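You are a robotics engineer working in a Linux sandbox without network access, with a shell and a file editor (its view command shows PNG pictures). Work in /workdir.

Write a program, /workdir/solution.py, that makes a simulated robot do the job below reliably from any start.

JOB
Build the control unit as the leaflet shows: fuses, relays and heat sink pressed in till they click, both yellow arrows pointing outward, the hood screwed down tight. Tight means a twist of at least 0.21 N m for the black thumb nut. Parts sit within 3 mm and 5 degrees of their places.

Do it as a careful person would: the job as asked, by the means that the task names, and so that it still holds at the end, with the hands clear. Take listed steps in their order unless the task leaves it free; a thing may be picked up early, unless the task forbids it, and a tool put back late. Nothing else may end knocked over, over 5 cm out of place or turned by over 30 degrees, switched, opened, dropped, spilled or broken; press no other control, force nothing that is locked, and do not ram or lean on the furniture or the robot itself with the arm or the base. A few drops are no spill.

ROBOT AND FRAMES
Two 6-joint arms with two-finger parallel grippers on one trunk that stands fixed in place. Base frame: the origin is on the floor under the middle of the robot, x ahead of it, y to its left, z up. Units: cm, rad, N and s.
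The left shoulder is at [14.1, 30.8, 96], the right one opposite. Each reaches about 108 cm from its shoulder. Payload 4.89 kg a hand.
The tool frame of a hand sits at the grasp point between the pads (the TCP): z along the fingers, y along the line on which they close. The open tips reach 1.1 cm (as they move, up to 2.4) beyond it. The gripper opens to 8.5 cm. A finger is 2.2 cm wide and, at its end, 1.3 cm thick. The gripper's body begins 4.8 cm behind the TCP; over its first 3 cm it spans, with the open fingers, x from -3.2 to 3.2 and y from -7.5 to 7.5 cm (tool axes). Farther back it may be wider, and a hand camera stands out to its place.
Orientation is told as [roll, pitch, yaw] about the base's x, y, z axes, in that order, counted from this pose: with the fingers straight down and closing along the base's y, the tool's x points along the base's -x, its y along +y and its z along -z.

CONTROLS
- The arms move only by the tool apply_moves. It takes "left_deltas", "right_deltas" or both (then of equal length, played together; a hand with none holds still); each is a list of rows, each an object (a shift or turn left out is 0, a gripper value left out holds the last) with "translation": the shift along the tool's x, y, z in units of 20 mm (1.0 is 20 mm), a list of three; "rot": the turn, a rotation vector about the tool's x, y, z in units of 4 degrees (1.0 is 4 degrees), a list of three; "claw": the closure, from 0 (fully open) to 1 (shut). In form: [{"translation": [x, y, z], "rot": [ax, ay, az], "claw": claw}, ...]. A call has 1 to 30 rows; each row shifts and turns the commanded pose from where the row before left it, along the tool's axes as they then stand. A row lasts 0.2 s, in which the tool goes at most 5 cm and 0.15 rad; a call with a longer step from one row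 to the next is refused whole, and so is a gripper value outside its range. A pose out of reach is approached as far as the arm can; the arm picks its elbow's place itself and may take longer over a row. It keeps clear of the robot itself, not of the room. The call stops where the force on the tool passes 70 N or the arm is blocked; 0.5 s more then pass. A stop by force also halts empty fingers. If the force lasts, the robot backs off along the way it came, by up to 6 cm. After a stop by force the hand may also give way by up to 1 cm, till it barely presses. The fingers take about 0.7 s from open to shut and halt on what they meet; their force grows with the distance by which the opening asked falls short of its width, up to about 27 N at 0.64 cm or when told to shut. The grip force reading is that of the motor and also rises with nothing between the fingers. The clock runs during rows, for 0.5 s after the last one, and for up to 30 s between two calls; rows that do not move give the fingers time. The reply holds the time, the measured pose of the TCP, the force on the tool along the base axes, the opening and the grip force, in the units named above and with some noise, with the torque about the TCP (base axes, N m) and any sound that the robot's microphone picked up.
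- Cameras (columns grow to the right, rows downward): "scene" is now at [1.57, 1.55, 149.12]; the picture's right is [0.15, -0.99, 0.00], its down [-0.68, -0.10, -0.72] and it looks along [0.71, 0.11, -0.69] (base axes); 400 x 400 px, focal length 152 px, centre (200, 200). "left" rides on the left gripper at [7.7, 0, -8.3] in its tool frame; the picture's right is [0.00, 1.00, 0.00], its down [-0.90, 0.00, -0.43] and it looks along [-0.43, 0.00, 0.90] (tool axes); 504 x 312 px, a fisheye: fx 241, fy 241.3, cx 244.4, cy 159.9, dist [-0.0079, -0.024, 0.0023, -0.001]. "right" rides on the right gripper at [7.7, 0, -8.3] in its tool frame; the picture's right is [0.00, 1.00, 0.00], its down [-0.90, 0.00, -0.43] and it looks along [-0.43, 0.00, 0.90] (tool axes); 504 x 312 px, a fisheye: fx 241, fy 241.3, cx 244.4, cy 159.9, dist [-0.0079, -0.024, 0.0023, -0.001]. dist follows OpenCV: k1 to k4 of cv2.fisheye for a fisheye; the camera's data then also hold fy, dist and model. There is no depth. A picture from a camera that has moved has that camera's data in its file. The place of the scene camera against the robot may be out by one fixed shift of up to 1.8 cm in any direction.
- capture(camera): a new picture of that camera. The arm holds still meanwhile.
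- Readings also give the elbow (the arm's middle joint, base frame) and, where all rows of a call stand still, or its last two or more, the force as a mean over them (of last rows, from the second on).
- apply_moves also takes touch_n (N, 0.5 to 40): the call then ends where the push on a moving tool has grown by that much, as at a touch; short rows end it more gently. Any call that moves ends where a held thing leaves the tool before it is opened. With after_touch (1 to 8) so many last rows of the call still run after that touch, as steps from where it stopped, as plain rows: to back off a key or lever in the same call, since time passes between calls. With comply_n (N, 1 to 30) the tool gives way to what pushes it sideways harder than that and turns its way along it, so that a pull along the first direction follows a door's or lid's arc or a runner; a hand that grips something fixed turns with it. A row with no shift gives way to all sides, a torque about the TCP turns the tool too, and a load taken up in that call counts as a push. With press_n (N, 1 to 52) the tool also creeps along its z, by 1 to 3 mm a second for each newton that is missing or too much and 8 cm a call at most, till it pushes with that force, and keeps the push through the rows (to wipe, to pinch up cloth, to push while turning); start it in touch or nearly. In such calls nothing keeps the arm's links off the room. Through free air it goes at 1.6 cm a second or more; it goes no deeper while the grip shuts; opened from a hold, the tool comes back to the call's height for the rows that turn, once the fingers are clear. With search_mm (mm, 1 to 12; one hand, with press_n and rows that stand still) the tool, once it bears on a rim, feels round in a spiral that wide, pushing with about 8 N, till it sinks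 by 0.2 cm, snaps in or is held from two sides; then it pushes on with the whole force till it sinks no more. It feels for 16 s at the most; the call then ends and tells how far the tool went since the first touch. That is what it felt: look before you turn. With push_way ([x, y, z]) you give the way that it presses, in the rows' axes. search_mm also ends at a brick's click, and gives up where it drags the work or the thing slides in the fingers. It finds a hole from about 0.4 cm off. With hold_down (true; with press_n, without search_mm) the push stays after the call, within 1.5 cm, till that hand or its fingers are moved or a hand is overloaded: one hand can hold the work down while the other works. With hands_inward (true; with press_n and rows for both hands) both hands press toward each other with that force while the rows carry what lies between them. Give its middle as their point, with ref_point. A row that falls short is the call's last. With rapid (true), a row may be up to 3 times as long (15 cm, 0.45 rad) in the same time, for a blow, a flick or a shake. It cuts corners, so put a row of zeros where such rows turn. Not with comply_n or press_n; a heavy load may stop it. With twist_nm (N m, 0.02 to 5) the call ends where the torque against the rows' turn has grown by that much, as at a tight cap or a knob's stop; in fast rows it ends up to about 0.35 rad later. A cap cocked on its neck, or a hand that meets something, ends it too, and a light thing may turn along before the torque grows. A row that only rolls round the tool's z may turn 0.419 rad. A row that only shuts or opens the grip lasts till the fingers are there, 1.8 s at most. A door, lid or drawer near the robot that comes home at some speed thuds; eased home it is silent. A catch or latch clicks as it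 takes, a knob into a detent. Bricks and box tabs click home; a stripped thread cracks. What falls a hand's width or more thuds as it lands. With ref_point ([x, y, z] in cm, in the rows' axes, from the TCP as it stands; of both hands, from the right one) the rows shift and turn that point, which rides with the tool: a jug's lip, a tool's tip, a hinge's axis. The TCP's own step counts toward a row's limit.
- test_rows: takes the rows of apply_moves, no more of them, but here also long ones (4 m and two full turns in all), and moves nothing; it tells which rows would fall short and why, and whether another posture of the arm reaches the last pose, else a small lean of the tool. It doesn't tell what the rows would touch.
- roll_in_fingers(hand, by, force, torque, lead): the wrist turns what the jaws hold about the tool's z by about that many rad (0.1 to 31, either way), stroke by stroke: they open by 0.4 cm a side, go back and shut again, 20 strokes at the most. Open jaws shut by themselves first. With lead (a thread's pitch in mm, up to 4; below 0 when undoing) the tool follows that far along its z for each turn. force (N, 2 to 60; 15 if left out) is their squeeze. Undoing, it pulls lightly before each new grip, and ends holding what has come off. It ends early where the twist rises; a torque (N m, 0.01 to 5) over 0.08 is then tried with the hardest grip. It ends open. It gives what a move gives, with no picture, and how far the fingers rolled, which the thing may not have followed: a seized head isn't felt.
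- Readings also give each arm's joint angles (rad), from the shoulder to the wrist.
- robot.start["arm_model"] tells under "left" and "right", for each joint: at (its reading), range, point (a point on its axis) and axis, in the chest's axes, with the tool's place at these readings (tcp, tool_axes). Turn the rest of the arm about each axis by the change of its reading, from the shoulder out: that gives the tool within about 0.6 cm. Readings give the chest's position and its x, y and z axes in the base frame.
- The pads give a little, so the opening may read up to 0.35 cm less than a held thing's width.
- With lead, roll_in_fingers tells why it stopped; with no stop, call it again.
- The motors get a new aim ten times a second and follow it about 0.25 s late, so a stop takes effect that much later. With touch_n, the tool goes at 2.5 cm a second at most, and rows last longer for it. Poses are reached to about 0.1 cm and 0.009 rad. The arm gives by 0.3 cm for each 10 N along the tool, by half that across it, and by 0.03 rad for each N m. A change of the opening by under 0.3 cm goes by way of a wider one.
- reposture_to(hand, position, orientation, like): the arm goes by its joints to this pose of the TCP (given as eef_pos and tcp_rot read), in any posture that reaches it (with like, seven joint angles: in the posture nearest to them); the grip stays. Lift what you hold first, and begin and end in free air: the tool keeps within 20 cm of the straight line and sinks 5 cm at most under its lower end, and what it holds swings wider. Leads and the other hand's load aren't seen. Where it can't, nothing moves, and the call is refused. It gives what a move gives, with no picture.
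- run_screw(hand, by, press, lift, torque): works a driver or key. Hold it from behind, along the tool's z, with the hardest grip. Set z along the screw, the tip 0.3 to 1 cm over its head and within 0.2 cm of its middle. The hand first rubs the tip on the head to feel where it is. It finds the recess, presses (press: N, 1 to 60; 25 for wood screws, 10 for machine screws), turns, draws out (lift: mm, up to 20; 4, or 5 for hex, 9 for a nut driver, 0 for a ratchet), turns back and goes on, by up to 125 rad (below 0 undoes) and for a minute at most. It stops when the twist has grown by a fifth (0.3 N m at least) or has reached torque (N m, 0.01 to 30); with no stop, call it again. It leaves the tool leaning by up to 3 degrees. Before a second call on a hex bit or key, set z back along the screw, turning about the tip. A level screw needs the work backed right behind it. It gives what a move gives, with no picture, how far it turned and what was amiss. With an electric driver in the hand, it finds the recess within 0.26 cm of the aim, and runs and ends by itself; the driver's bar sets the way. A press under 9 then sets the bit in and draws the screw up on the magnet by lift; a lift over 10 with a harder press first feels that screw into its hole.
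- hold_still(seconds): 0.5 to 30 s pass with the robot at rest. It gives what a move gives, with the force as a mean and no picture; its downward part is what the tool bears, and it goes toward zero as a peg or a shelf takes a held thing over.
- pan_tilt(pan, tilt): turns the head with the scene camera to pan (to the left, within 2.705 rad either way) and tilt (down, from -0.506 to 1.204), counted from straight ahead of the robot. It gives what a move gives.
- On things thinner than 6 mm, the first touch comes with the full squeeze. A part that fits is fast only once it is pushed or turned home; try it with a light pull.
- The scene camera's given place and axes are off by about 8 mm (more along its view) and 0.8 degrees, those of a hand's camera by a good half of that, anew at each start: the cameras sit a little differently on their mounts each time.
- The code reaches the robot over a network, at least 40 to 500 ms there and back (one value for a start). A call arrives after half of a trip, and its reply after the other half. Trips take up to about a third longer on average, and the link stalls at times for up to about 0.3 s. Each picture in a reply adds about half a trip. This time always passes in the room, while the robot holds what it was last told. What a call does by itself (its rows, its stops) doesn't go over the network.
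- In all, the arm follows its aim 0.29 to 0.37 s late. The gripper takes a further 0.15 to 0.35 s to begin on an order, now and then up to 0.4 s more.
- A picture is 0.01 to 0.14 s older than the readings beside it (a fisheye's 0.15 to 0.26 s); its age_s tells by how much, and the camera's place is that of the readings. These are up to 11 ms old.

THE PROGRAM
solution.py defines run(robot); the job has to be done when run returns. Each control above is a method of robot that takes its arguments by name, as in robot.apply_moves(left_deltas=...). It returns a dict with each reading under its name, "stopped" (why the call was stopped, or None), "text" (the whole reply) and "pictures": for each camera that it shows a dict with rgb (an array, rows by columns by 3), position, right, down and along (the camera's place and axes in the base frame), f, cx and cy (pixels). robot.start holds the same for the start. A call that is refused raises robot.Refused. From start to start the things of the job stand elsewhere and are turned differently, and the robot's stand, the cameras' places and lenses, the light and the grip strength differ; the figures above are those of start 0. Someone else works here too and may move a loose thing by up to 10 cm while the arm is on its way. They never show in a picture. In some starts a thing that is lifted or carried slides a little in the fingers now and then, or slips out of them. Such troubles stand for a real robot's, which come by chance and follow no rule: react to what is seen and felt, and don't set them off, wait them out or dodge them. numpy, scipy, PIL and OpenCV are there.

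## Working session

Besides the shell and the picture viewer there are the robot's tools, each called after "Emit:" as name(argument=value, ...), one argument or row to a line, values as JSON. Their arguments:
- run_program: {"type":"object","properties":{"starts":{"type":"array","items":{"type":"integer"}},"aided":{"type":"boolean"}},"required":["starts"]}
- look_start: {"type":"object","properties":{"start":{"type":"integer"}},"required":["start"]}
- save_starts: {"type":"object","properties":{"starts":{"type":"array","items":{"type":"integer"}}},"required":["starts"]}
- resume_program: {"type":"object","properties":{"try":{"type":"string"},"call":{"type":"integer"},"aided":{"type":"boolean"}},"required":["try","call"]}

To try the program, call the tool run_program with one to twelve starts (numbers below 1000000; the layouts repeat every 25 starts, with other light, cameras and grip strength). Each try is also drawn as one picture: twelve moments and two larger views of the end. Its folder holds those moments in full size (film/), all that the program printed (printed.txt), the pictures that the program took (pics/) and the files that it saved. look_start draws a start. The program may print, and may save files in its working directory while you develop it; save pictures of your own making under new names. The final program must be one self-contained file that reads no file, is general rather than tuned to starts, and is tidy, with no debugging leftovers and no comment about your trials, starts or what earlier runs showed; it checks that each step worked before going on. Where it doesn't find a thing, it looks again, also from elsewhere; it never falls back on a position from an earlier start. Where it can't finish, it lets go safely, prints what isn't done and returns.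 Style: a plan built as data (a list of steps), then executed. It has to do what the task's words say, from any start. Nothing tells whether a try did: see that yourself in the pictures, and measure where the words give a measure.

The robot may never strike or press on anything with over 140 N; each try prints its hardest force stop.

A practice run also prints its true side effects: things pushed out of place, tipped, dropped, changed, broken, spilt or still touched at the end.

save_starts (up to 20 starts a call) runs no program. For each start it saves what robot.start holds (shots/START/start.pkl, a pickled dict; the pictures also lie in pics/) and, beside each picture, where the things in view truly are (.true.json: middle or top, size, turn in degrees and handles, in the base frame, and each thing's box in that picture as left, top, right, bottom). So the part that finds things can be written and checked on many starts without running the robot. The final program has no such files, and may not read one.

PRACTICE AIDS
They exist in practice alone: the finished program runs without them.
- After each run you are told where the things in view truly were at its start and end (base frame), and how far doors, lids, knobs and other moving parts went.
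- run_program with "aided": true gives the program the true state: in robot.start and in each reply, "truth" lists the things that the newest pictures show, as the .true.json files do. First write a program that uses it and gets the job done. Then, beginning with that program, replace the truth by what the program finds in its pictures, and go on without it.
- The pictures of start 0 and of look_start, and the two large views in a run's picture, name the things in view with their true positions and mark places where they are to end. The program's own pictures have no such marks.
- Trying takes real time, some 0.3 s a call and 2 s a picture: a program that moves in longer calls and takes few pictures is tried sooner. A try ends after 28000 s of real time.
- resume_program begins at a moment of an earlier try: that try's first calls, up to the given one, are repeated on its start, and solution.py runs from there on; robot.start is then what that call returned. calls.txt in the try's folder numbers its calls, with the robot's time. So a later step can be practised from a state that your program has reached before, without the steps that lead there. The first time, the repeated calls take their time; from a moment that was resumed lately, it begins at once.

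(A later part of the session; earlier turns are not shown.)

View /tmp/a.png

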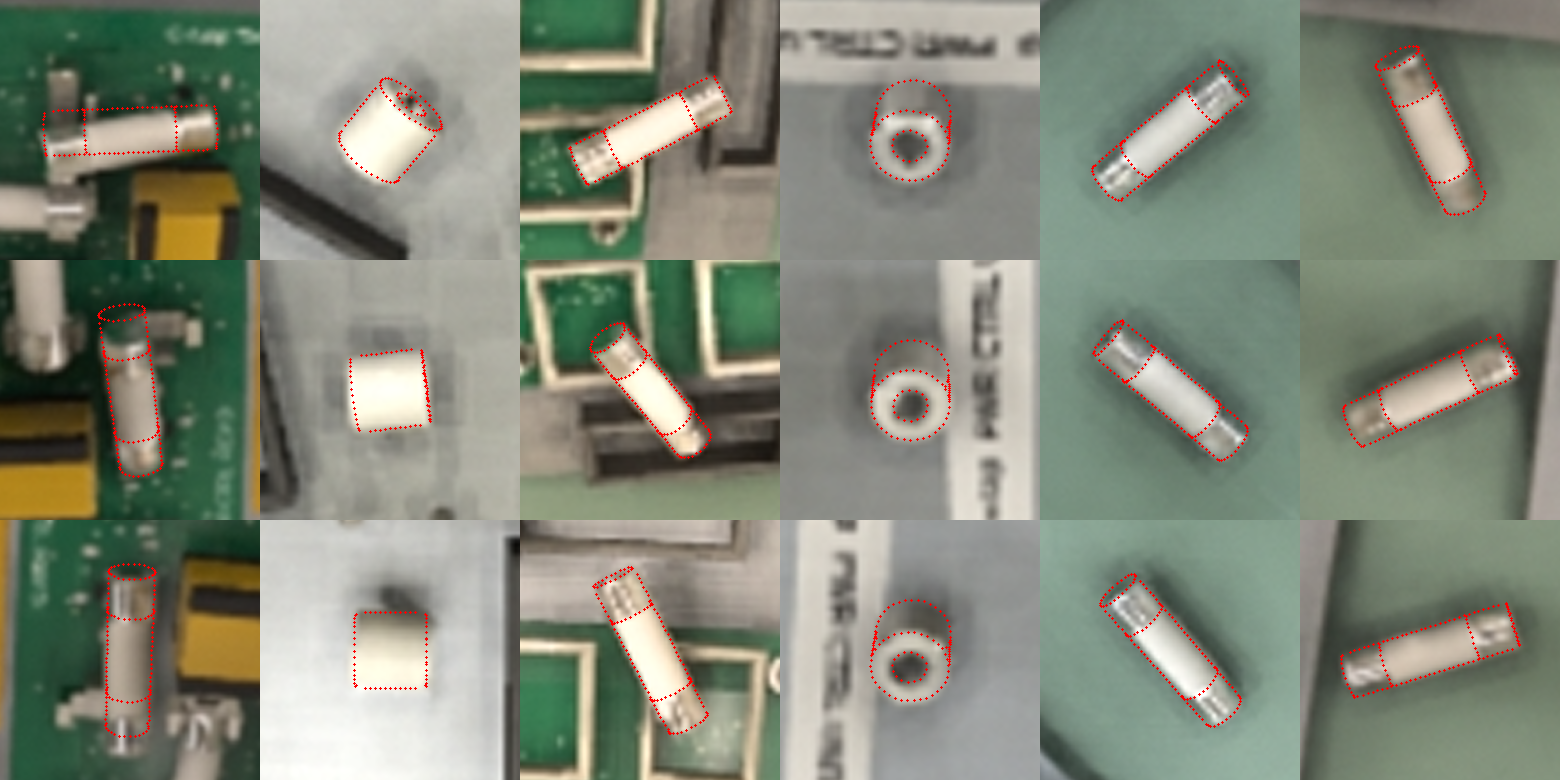

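```bash
cd /workdir && wc -l src/*.py && cat src/i_scout.py
```

```text
   88 src/a_geom.py
  152 src/b_shape.py
  160 src/c_parts.py
  209 src/d_vision.py
  172 src/e_arm.py
  405 src/f_scene.py
  110 src/g_plan.py
  101 src/h_pilot.py
  193 src/i_scout.py
  378 src/j_builder.py
 1968 total


# ---------------------------------------------------------------- finding things

# From where the chassis is seen for the calibration: the hand's turn, its lean (outward, leftward) and the distance.
CALIBRATION = [(0, (0, 0), 42), (0, (0.1, 0.5), 25), (0, (0.1, -0.5), 25), (-1.5, (0, 0), 25),
               (0, (0.4, 0), 28), (1.5, (0, 0), 25), (2.6, (0, 0), 25)]
TIME_LIMIT = 3600        # s; after this no more parts are sought


def viewing_distance(kind):
    return 17 + 1.5 * SHAPES[kind].extent[:2].max()


class Scout(Pilot):
    """Finds the bench and the things on it."""

    @property
    def fitter(self):
        """The arm that is nearest to the chassis."""
        return self.arms[0]

    @property
    def clock(self):
        return max(arm.reply["clock"] for arm in self.arms)

    def face_bench(self):
        picture, (pan, tilt) = self.robot.start["pictures"]["scene"], self.robot.start["head pan, tilt"]
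        for swing in (0, 0.4, -0.4, 0.9, -0.9):
            if swing:
                self.robot.pan_tilt(pan=pan + swing, tilt=tilt)
                picture = self.robot.capture(camera="scene")["pictures"]["scene"]
            bench = find_bench(picture)
            if bench is not None:
                return Scene(*bench)
        raise Trouble("the bench is not in sight")

    def overview(self, inward, swing):
        """Pictures from high above, in a row along the bench."""
        scene, views = self.scene, []
        for along in np.array([-0.3, -0.1, 0.1, 0.3]) * scene.size[0]:
            place = put(scene.bench, (along, inward - scene.size[1] / 2, HIGH - scene.bench[2, 3]))
            T = frame(place, hand_axes(heading(scene.bench) + np.pi / 2 + swing))
            views.append(self.view_from(min(self.arms, key=lambda arm: arm.stretch(T) - 8 * (arm is self.busy)), [T]))
        return list(filter(None, views))

    def find_chassis(self):
        """Measures the bench and finds the large things on it."""
        scene = self.scene
        tag("survey")  #D
        for inward, swing in ((15, 0.0), (22, 0.5), (8, -0.5)):
            views = self.overview(inward, swing)
            if views:
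                scene.measure_bench(views)
                if not scene.all("leaflet"):
                    scene.find_leaflet(views)
                scene.notice(views)
            if scene.all("chassis") and scene.all("leaflet"):
                break
        if not scene.all("chassis"):
            raise Trouble("the chassis is not in sight")
        return scene.all("chassis")[0]

    def survey(self):
        """Finds the bench and the chassis, calibrates the cameras and takes stock of the parts."""
        self.scene = self.face_bench()
        for arm in self.arms:
            arm.go(at_height(arm.pose, HIGH), rest=0)
        self.park(self.arms[1])
        self.busy = self.arms[0]
        chassis = self.find_chassis()
        chassis.fitted = True
        self.arms.sort(key=lambda arm: arm.stretch(frame(chassis.place, DOWN)))
        if not any(self.calibrate(self.fitter, chassis) for _ in range(2)):
            raise Trouble("the pictures of the chassis do not agree")
        self.calibrate(self.arms[1], chassis)
        audit(self, "calibrated")  #D
        self.search(STOCK, chassis.place, 25)
        audit(self, "survey")  #D

    def calibrate(self, arm, chassis):
        """Finds how the camera sits on its mount, from pictures of the chassis taken all round it; tells whether they agree."""
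        scene, outward, start = self.scene, arm.outward(chassis.place), chassis.pose
        tag("calibrate")  #D
        views = [self.view_from(arm, [viewpoint(chassis.place, distance + more, outward + swing, turn((0, 0, outward))[:2, :2] @ lean)
                                      for more in (0, 4, 8)]) for swing, lean, distance in CALIBRATION]
        views, others = list(filter(None, views)), scene.near(chassis, 30)
        if len(views) < 3:
            return False
        spread = [0.6] * 3 + [0.01] * 3 + ([1.5, 1.5, 0.5, 0.05] if arm is self.fitter else [0.3, 0.3, 0, 0.01])
        x = solve(chassis.shape, views, lambda x, view: (start @ flat(*x[6:]), view.given @ nudge(x[:6])),
                  spread, others, (12, 10, 8, 6, 4, 3, 2, 1.5))
        arm.lens, pose = nudge(x[:6]), start @ flat(*x[6:])
        arm.calibrated = match(chassis.shape, pose, views, others) > 0.35
        log("calibration", arm.side, x, match(chassis.shape, pose, views, others), len(views))  #D
        if arm.calibrated:
            if arm is self.fitter:
                scene.set_level(pose[2, 3])
                chassis.pose = pose
            scene.notice(views)
        return arm.calibrated

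    def sweep(self, spots, centre, distance, swing=0.0):
        """Yields close pictures, outward from centre, till all these spots have been shown."""
        target = centre
        while len(spots):
            spot = spots[(np.linalg.norm(spots - centre, axis=1) + 0.7 * np.linalg.norm(spots - target, axis=1)).argmin()]
            apart = np.linalg.norm(spots - spot, axis=1)
            target = spots[apart < 11].mean(0)
            tag("search")  #D
            view = self.look_at(target, distance, swing)
            spots = spots[apart > 6]
            if view:
                yield view
                spots = spots[~self.scene.shown(spots, view, distance + 4)]

    def search(self, kinds, *sweep):
        """Looks over the free parts of the mat till all things of these kinds are known."""
        scene = self.scene
        views = self.sweep(scene.spots(["leaflet", *SIGNS]), *sweep)
        while any(scene.lacks(kind) for kind in kinds) and (view := next(views, None)):
            scene.notice([view])

    def look_round(self, place, distance, swing=0.0):
        """Pictures of a place from three sides, without the edges of the known things."""
        views = []
        for aside in (0, 1.5, -1.5):
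            views += filter(None, [self.look_at(place, distance, swing + aside, [view.arm for view in views[:1]])])
        return [self.scene.wipe_known(view) for view in views]

    def examine(self, kind, strays, examined):
        """Takes a closer look at the best of these guesses that are new; gives the part, or None."""
        log("strays", ["%.2f %s" % (t.evidence, t.place.round(1)) for t in strays[:4]])  #D
        fresh = (stray for stray in strays if all(np.linalg.norm(stray.place - place) > 1.5 for place in examined))
        for stray in itertools.islice(fresh, 2):
            examined.append(stray.place)
            tag("examine " + kind)  #D
            close = self.look_round(stray.place, viewing_distance(kind))
            thing = self.scene.best_guess(kind, close, stray.place, 5 if kind in LARGE else 1.2, True) if len(close) > 1 else None
            brag("EXAM(%s)" % ("%.2f/%.1f/%.2f" % (thing.evidence, thing.lie.tip, slant(thing.pose)) if thing else ""))  #D
            log("identify", thing and (thing.evidence, thing.place, thing.lie, slant(thing.pose)), fell(kind, stray.place))  #D
            if thing and thing.evidence > STRAY_MATCH:
                self.scene.things.append(thing)
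                return thing
        return None

    def search_around(self, kind, centre, reach, swing):
        """Seeks a small part that may lie anyhow, on the mat or on a large thing, around this place."""
        tag("around " + kind)  #D
        scene, centre = self.scene, np.array([*centre[:2], self.scene.deck(centre)])
        views = self.look_round(centre, viewing_distance(kind) + reach / 2, swing)
        examined, blots = [], [place for view in views for place in scene.blots(kind, view)]
        return (self.examine(kind, scene.strays(kind, views, blots, 1.0, True), examined)
                or self.examine(kind, scene.strays(kind, views, scene.ledges(centre, reach), 1.7, False), examined))

    def search_mat(self, kind, centre, swing):
        """Seeks a small part that may lie anyhow all over the bare mat."""
        scene, examined = self.scene, []
        brag("SWEEP")  #D
        for view in map(scene.wipe_known, self.sweep(scene.spots(["leaflet", *LARGE]), centre, 25, swing)):
            blots = [place for place in scene.blots(kind, view) if scene.deck(place) == scene.level]
            if thing := self.examine(kind, scene.strays(kind, [view], blots, 1.0, False), examined):
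                return thing
        return None

    def searches(self, kind, near):
        """The ways to seek a thing of this kind, the most promising first."""
        lost, chassis = self.scene.last_seen.get(kind, near), self.scene.all("chassis")[0]
        standing = [functools.partial(self.search, [kind], lost, viewing_distance(kind) + 4, swing) for swing in (0, 1.3, -1.3)]
        fallen = [lambda: self.search_around(kind, lost, 9, 0), lambda: self.search_mat(kind, lost, 0),
                  lambda: self.search_around(kind, chassis.place, 12, 0.7), lambda: self.search_mat(kind, lost, 1.3)]
        if kind in LARGE:
            on_unit = kind in self.scene.last_seen and chassis.covers(lost, 5)
            return [lambda: self.examine(kind, [Thing(kind, flat(*lost))], [])] * on_unit + standing
        return fallen + standing[:1] if kind in self.scene.last_seen else standing[:2] + fallen[1:]

    def find(self, kind, near):
        """A loose thing of this kind that a close look has just confirmed: a lost one, else the one nearest to this place."""
        scene, searches = self.scene, self.searches(kind, near)
        for number in range(16):
            if self.clock > TIME_LIMIT:
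                break
            if searches and (not scene.loose(kind) or number == 0 and scene.lacks(kind) and kind in scene.last_seen):
                if stray := searches.pop(0)():
                    return stray
            elif scene.loose(kind):
                thing = min(scene.surest(kind), key=lambda thing: np.linalg.norm(thing.place - near))
                tag("hover " + kind)  #D
                scene.notice(list(filter(None, [self.look_at(thing.place, viewing_distance(kind))])))
                audit(self, "hover")  #D
                if thing in scene.things:
                    return thing
        raise Hopeless("no %s is in sight" % kind)
```

```bash
cd /workdir && cat src/j_builder.py
```

```text
# ---------------------------------------------------------------- building

ATTEMPTS = 8
SWINGS = (0, 0.5, -0.5, 1.1, -1.1, 1.8, -1.8, 2.6, -2.6)        # turns that a part may be given when it is put down


class Builder(Scout):
    """Carries out the steps of the plan."""

    def seat_of(self, step):
        return self.scene.all(step.host)[0].pose @ step.seat

    def above_seat(self, arm, step):
        return arm.load_pose[2, 3] - self.seat_of(step)[2, 3]

    # ------------------------------------------------------------ choosing a grasp

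    def comfort(self, arm, thing, pose, grasp, slack):
        """How well the hand, open by slack, fits round the thing at this pose; below zero where it does not."""
        T = pose @ grasp.tool
        if min(arm.spare_reach(T), arm.spare_reach(raised(T, 4))) < 0.5:
            return -10
        balls = arm.balls(T, grasp.width + slack)
        own = (thing.shape.distance(put(inv(pose), balls[:, :3])) - balls[:, 3]).min()
        large = balls[balls[:, 3] > 1]
        gap = min(self.scene.clearance(balls, [thing]), (large[:, 2] - large[:, 3]).min() - self.scene.level - 1, 10 * own + 0.5)
        return gap + 0.1 if gap < -0.1 else min(gap + 0.1, 0.9) + 0.03 * (np.pi - abs(arm.roll(T)))

    def best_turn(self, arm, thing, step, grasp):
        """Of the turns in which the thing fits its seat, the best for the hand: (comfort, turn)."""
        seat = self.seat_of(step)
        return max((self.comfort(arm, thing, seat @ flat(0, 0, 0, angle), grasp, 0.4), angle) for angle in symmetries(thing.period))

    def best_grasp(self, arm, thing, options, slack, step=None):
        """The best of these grasps for the arm, or None. Given a step, it must also serve to fit the thing."""
        best, placing = (-np.inf, None), None
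        for grasp in options:
            if 2 - drawback(grasp) < best[0]:
                break
            picking = self.comfort(arm, thing, thing.pose, grasp, slack)
            if picking > 0:
                if placing is None or thing.period:
                    placing = self.best_turn(arm, thing, step, grasp)[0] if step else 1
                if placing > 0 and picking + placing - drawback(grasp) > best[0]:
                    best = picking + placing - drawback(grasp), grasp
        return best[1]

    def onward_grasp(self, arm, thing, step, slack):
        """A grasp with which the arm can fit the thing, or set it up if it is toppled; or None."""
        if thing.lie != UPRIGHT:
            return self.best_grasp(arm, thing, rightings(thing.kind, thing.lie), slack)
        options = [grasp for grasp in grasps(thing.kind, UPRIGHT, False) if thing.kind in ("hood", "fuse") or not grasp.lean]
        return self.best_grasp(arm, thing, options, slack, step)

    def choose(self, thing, step):
        """The arm, the grasp and the slack with which to pick the thing up, and whether it can then be fitted at once."""
        hands = [arm for arm in self.arms if arm.calibrated]
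        if slant(thing.pose) < 0.1:
            for arm in hands if thing.kind == "hood" or thing.lie != UPRIGHT else hands[:1]:
                if grasp := self.onward_grasp(arm, thing, step, 1.2):
                    return arm, grasp, 1.2, thing.lie == UPRIGHT
        for (cramped, slack), arm in itertools.product(((False, 1.2), (True, 1.2), (True, 0.5)), hands):
            if grasp := self.best_grasp(arm, thing, grasps(thing.kind, thing.lie, cramped), slack):
                return arm, grasp, slack, False
        self.scene.forget(thing)
        raise Trouble("the %s is out of reach" % thing.kind)

    # ------------------------------------------------------------ picking up and putting down

    def take(self, step):
        """Picks up a part for this step. One that cannot go straight to its seat is first set up within easy reach."""
        near = self.seat_of(step)[:3, 3]
        for _ in range(6):
            thing = self.find(step.kind, near)
            arm, grasp, slack, ready = self.choose(thing, step)
            steady = thing.lie == UPRIGHT and slant(thing.pose) < 0.1
            self.pick(arm, thing, grasp, slack)
            if ready:
                return arm
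            if grasp.next_lie:
                brag("RIGHT%.2f" % grasp.lean)  #D
                arm.hold = arm.hold @ grasp.next_frame
                thing = arm.load = Thing(thing.kind, arm.load_pose, grasp.next_lie)
            self.put_down(arm, step)
            near = thing.place
            if not steady:
                self.scene.forget(thing)
        raise Trouble("the %s cannot be gripped so that it goes in" % step.kind)

    def pick(self, arm, thing, grasp, slack):
        scene = self.scene
        log('grasp', arm.side, grasp.width, slant(grasp.tool), slack, arm.roll(thing.pose @ grasp.tool))  #D
        self.travel(arm, raised(thing.pose @ grasp.tool, headroom(thing)), grasp.width + 1.3 * slack)
        scene.forget(thing)
        tag("close " + thing.kind)  #D
        pose, quality = scene.track(thing, [arm.look()], 0.4, 0.05)
        log("close look", quality, pose_error(thing.pose, pose), versus(thing.kind, pose))  #D
        if quality < 0.75 * SIGNS[thing.kind].match:
            raise Trouble("the %s is not where it was" % thing.kind)
        thing.pose, goal = pose, pose @ grasp.tool
        arm.correct(arm.pose, at_height(goal, arm.pose[2, 3]))
        if arm.move(at_height(arm.pose, goal[2, 3]), step=0.5, touch_n=5):
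            brag("touch%.2f" % (arm.pose[2, 3] - goal[2, 3]))  #D
            if arm.pose[2, 3] > goal[2, 3] + 0.25:
                raise Trouble("the fingers met something above the %s" % thing.kind)
            arm.go(raised(arm.pose, 0.12))
        arm.grip(0)
        log("gripped", arm.opening, arm.force, pose_error(arm.pose, goal))  #D
        if abs(arm.opening + 0.15 - grasp.width) > 0.35:
            raise Trouble("the fingers did not close on the %s" % thing.kind)
        along_pads = put(inv(goal), arm.pose[:3, 3]) * (1, 0, 1)
        arm.load, arm.hold, arm.width = thing, inv(grasp.tool @ frame(along_pads)), grasp.width
        arm.go(raised(arm.pose, MARGIN + 0.3), step=1.0)
        tag("held " + thing.kind)  #D
        self.check_hold(arm, arm.look())

    def check_hold(self, arm, view):
        """Notices where the load has slid down in the fingers."""
        thing = arm.load
        if not arm.holding:
            raise Trouble("the %s has slipped out" % thing.kind)
        thing.pose = arm.load_pose
        keep(hold=arm.hold, kind=thing.kind, lens=arm.lens)  #D
        drops = np.arange(-0.6, 1.31, 0.05)
        qualities = np.array([match(thing.shape, raised(thing.pose, -drop), [view]) for drop in drops])
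        drop, gain = drops[qualities.argmax()], qualities.max() - qualities[np.abs(drops) < 0.16].max()
        log("hold", arm.opening, qualities.max(), drop, gain, versus(thing.kind, thing.pose, view.tool))  #D
        if gain > 0.12:
            brag("SLID%.2f" % drop)  #D
            thing.pose = raised(thing.pose, -drop)
            arm.hold = inv(arm.pose) @ thing.pose

    def free_spot(self, arm, step):
        """The nearest pose on the mat where arm can leave its load, if possible so that the fitting hand can take it on."""
        thing, scene, grasp = arm.load, self.scene, Grasp(inv(arm.hold), arm.width)
        (x, y, _), yaw = arm.load_pose[:3, 3], heading(arm.load_pose)
        tips = handling(thing.kind, thing.lie).tips
        shifts = [(0, 0)] + [reach * unit(angle) for reach in range(2, 50, 2) for angle in np.linspace(0, 2 * np.pi, 6 + 2 * reach)[1:]]
        spots = sorted((np.hypot(*shift) + 8 * abs(swing), *shift, swing) for shift in shifts for swing in SWINGS)
        for handy, (_, dx, dy, swing) in itertools.product((True, False), spots):
            pose = flat(x + dx, y + dy, scene.level - thing.shape.bottom, yaw + swing)
            if handy and self.fitter.stretch(frame(put(pose, tips) + (0, 0, 10), DOWN)) > self.fitter.span - 1.5:
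                continue
            balls = np.c_[put(pose, thing.shape.balls[:, :3]), thing.shape.balls[:, 3]]
            if (scene.inside_bench(balls[:, :3]).min() > 4 and scene.clearance(balls) > 2.5 and self.comfort(arm, thing, pose, grasp, 2) > 0.6
                    and (not handy or self.onward_grasp(self.fitter, thing.at(pose), step, 3))):
                return pose
        raise Trouble("there is no room to put the %s down" % thing.kind)

    def put_down(self, arm, step):
        spot = self.free_spot(arm, step)
        log("spot", spot[:3, 3], heading(spot)); brag("down")  #D
        self.travel(arm, raised(spot, MARGIN + 0.3) @ inv(arm.hold))
        arm.move(raised(spot, -1.0) @ inv(arm.hold), step=0.3, touch_n=4)
        log("down", pose_error(arm.load_pose, spot))  #D
        self.release(arm, spot, 1.6)

    def release(self, arm, pose, slack):
        """Opens the fingers by slack and lifts them off the load, which now has this pose."""
        thing, arm.load = arm.load, None
        thing.pose = pose
        self.scene.things.append(thing)
        arm.grip(arm.width + slack)
        arm.go(raised(arm.pose, headroom(thing) + 0.7), step=1.0, rest=0)

    # ------------------------------------------------------------ fitting

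    def follow_unit(self, step, view):
        """Measures where the unit stands now, by the thing that takes this step's part or by the hood over it."""
        scene = self.scene
        host = ([hood for hood in scene.all("hood") if hood.fitted] + scene.all(step.host))[0]
        others = [thing for thing in scene.near(host) if thing.fitted]
        others += [arm.load for arm in self.arms if arm.load and arm.load.kind != "hood"]
        best, wanted = (host.pose, 0.0), 0.2 if step.kind == "hood" else 0.35
        for reach, swing in ((0.3, 0.01), (1.2, 0.12), (10, 0.3)):
            best = max(best, scene.track(host, [view], reach, swing, others), key=lambda result: result[1])
            log("host", reach, best[1], pose_error(host.pose, best[0]), versus(host.kind, best[0]))  #D
            if best[1] > wanted:
                scene.shift_unit(best[0] @ inv(host.pose))
                return
            brag("WIDE")  #D
        raise Trouble("the %s is not where it was" % host.kind)

    def align(self, arm, step, spin):
        """Brings the load straight over its seat, by pictures that show both."""
        for _ in range(4):
            view = arm.look()
            self.check_hold(arm, view)
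            self.follow_unit(step, view)
            goal = at_height(self.seat_of(step), arm.load_pose[2, 3]) @ spin
            log("align", pose_error(arm.load_pose, goal))  #D
            if np.linalg.norm(goal - arm.load_pose) > 2:
                raise Trouble("the unit has been moved")
            if not arm.correct(arm.load_pose, goal):
                break

    def push_home(self, arm, step):
        """Lowers the load and pushes it; tells whether it has entered its seat."""
        finish, guided = FINISHES[step.finish], HANDLING[step.kind].guided
        arm.move(raised(arm.pose, -self.above_seat(arm, step) - 0.4), step=0.2, touch_n=4)
        log("lowered", self.above_seat(arm, step), arm.force, brief(arm.reply))  #D
        brag("t%.2f" % self.above_seat(arm, step))  #D
        for force in finish.pushes:
            height = self.above_seat(arm, step)
            if arm.clicked or height < finish.home or (force > GENTLE and height > guided):
                break
            arm.press(force)
            log("pressed", force, self.above_seat(arm, step), arm.force, brief(arm.reply))  #D
            brag("p%.2f" % self.above_seat(arm, step))  #D
        if step.finish == "click" and not arm.clicked:
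            self.check_hold(arm, arm.look())
        return arm.clicked or self.above_seat(arm, step) < guided

    def shift_endways(self, arm, step, start):
        """Pushes a fuse in again, each time shifted along its axis from the pose start, till it clicks."""
        for along in ENDWAYS:
            arm.ease_off(arm.pose[2, 3] - self.above_seat(arm, step) + 0.45)
            if arm.clicked:
                break
            brag("endways")  #D
            arm.correct(arm.load_pose, at_height(start @ frame((along, 0, 0)), arm.load_pose[2, 3]))
            self.push_home(arm, step)

    def insert(self, arm, step):
        """Brings the load into its seat, feeling about for it if need be; gives the pose that it has there."""
        thing, entry = arm.load, HANDLING[step.kind].entry
        spin = flat(0, 0, 0, self.best_turn(arm, thing, step, Grasp(inv(arm.hold), arm.width))[1])
        tag("seat " + thing.kind)  #D
        goal = self.seat_of(step) @ spin @ inv(arm.hold)
        lift = next((lift for lift in entry + 0.7 + np.arange(12) if self.gap(arm, raised(goal, lift)) > 0.2), entry + 0.7)
        self.travel(arm, raised(goal, lift))
        self.align(arm, step, spin)
        if lift > entry + 1:
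            arm.go(raised(arm.pose, entry + 0.7 - self.above_seat(arm, step)), step=0.5, touch_n=6, rest=3)
            self.align(arm, step, spin)
        height, arm.sounds = arm.pose[2, 3], ""
        for offset in np.array(PROBES) * FINISHES[step.finish].probe:
            arm.ease_off(height)
            if offset.any() and not arm.clicked:
                brag("probe")  #D
                self.align(arm, step, spin)
                arm.go(arm.pose @ frame((*offset, 0)), step=0.5, rest=3)
            if arm.clicked or self.push_home(arm, step):
                if step.kind == "fuse":
                    self.shift_endways(arm, step, self.seat_of(step) @ spin)
                return self.seat_of(step) @ spin
        raise Trouble("the %s does not go in" % thing.kind)

    def thumb(self, arm, thing):
        """Presses on a part in its socket with the shut fingers, till it clicks."""
        above = frame(put(thing.pose, (0, 0, thing.shape.extent[2] + fingertip(0) + 1.3)), hand_axes(yaw_and_lean(arm.pose)[0]))
        arm.go(above, step=1.0)
        arm.grip(0)
        arm.move(raised(above, -1.7), step=0.2, touch_n=4)
        for force in THUMB_PUSHES:
            if not arm.clicked:
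                arm.press(force)
                log("thumb", force, arm.pose[2, 3] - above[2, 3] + 1.3, arm.force, brief(arm.reply)); brag("TH%.2f" % (arm.pose[2, 3] - above[2, 3] + 1.3))  #D
        arm.go(raised(above, 1.5), step=1.0)
        if not arm.clicked:
            raise Hopeless("the %s does not click" % thing.kind)

    def screw_down(self, arm, step):
        """Turns the nut down its stud till the twist shows that it is tight. One that jams is taken off again."""
        lowest = self.seat_of(step)[2, 3] + HANDLING[step.kind].tips[2] + fingertip(arm.width)
        rolled, whole = 0.0, 2 * np.pi * THREAD / PITCH
        while rolled < 1.8 * whole:
            angle, stop = arm.screw(10.4)
            rolled += angle
            log("rolled", rolled, arm.force, stop, brief(arm.reply))  #D
            if stop:
                break
            arm.go(at_height(arm.pose, lowest + THREAD * max(1 - rolled / whole, 0)))
        brag("r%.1f" % rolled)  #D
        tight = "twist" in (stop or "")
        if tight and rolled > 0.8 * whole:
            return
        while tight and rolled > -2 * np.pi:
            arm.screw(-10.4)
            rolled -= 10.4
        arm.grip(0)
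        raise Trouble("the nut does not run down its stud")

    def fit(self, arm, step):
        """Fits the load. A click or the twist shows that it is home; where there is neither, a picture has to."""
        thing, pose = arm.load, self.insert(arm, step)
        if step.finish == "screw":
            self.screw_down(arm, step)
        thing.fitted = True
        self.release(arm, pose, 0.4)
        if step.finish == "click" and not arm.clicked:
            self.thumb(arm, thing)
        if step.finish == "set":
            self.inspect(arm, step, thing)

    def inspect(self, arm, step, thing):
        """Checks that the part sits in its seat, the right way round, now that the hand has left it."""
        self.travel(arm, arm.drawn_in(raised(arm.pose, 5)))
        arm.grip(FULL_OPENING)
        tag("done " + thing.kind)  #D
        for swing in (None, 1.2, -1.2):
            view = arm.look() if swing is None else self.look_at(thing.place, viewing_distance(thing.kind), swing, [arm])
            if view is None:
                continue
            self.follow_unit(step, view)
            others = self.scene.near(thing)
            keep(pose=thing.pose, kind=thing.kind, lens=arm.lens)  #D
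            pose = refine(thing.shape, thing.pose, [view], (0.05, 0.05, 0.4, 0.05, 0.05, 0.02), others)
            log("done", match(thing.shape, pose, [view], others), pose_error(thing.pose, pose), versus(thing.kind, thing.pose), arm.sounds)  #D
            if thing.kind in ARROWED and arrow_way(view, thing) < 0:
                break
            if match(thing.shape, pose, [view], others) > 0.6 * SIGNS[thing.kind].match and abs(pose[2, 3] - thing.place[2]) < 0.45:
                return
            brag("RELOOK")  #D
        self.scene.forget(thing)
        raise Trouble("the %s does not sit right" % thing.kind)

    # ------------------------------------------------------------ whole steps

    def free_hand(self, step):
        """After trouble: puts down what the busy hand still holds, and lifts it clear."""
        arm = self.busy
        if arm is None:
            return
        arm.play([{}, {}])
        if arm.holding:
            thing = arm.load
            if arm.move(raised(arm.pose, HANDLING[step.kind].entry + 1), step=0.5, touch_n=10):
                self.release(arm, arm.load_pose, 0.4)
            else:
                self.put_down(arm, step)
            self.scene.forget(thing)
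            return
        if arm.load:
            after_slip(self, arm, arm.load)  #D
            self.scene.last_seen[arm.load.kind], arm.load = arm.load_pose[:3, 3], None
        arm.grip(arm.opening + 1)
        arm.move(arm.drawn_in(raised(arm.pose, 6)), step=1.0, touch_n=10)

    def carry_out(self, step):
        """Does one step; after trouble it begins again, with a fresh look at the part."""
        for attempt in range(1, ATTEMPTS + 1):
            try:
                if attempt > 1:
                    self.free_hand(step)
                self.fit(self.take(step), step)
                return
            except (Trouble, self.robot.Refused) as trouble:
                log("TROUBLE", trouble); brag("TROUBLE(%s)" % str(trouble)[:40].replace("the ", ""))  #D
                if attempt == ATTEMPTS or isinstance(trouble, Hopeless):
                    raise

    def withdraw(self, step):
        """Leaves the bench with empty hands."""
        for _ in range(3):
            try:
                if step:
                    self.free_hand(step)
                if self.busy:
                    self.park(self.busy)
            except (Trouble, self.robot.Refused) as trouble:
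                print("While withdrawing: %s." % trouble)


def run(robot):
    builder, todo = Builder(robot), list(PLAN)
    try:
        builder.survey()
        while todo:
            if checkpoint(builder, len(PLAN) - len(todo)): todo.pop(0); continue  #D
            builder.carry_out(todo[0])
            todo.pop(0)
    except (Trouble, robot.Refused) as trouble:
        print("Stopped: %s." % trouble)
    builder.withdraw(todo[0] if todo else None)
    print("Not fitted: %s." % ", ".join(step.kind for step in todo) if todo else "The control unit is built.")
```

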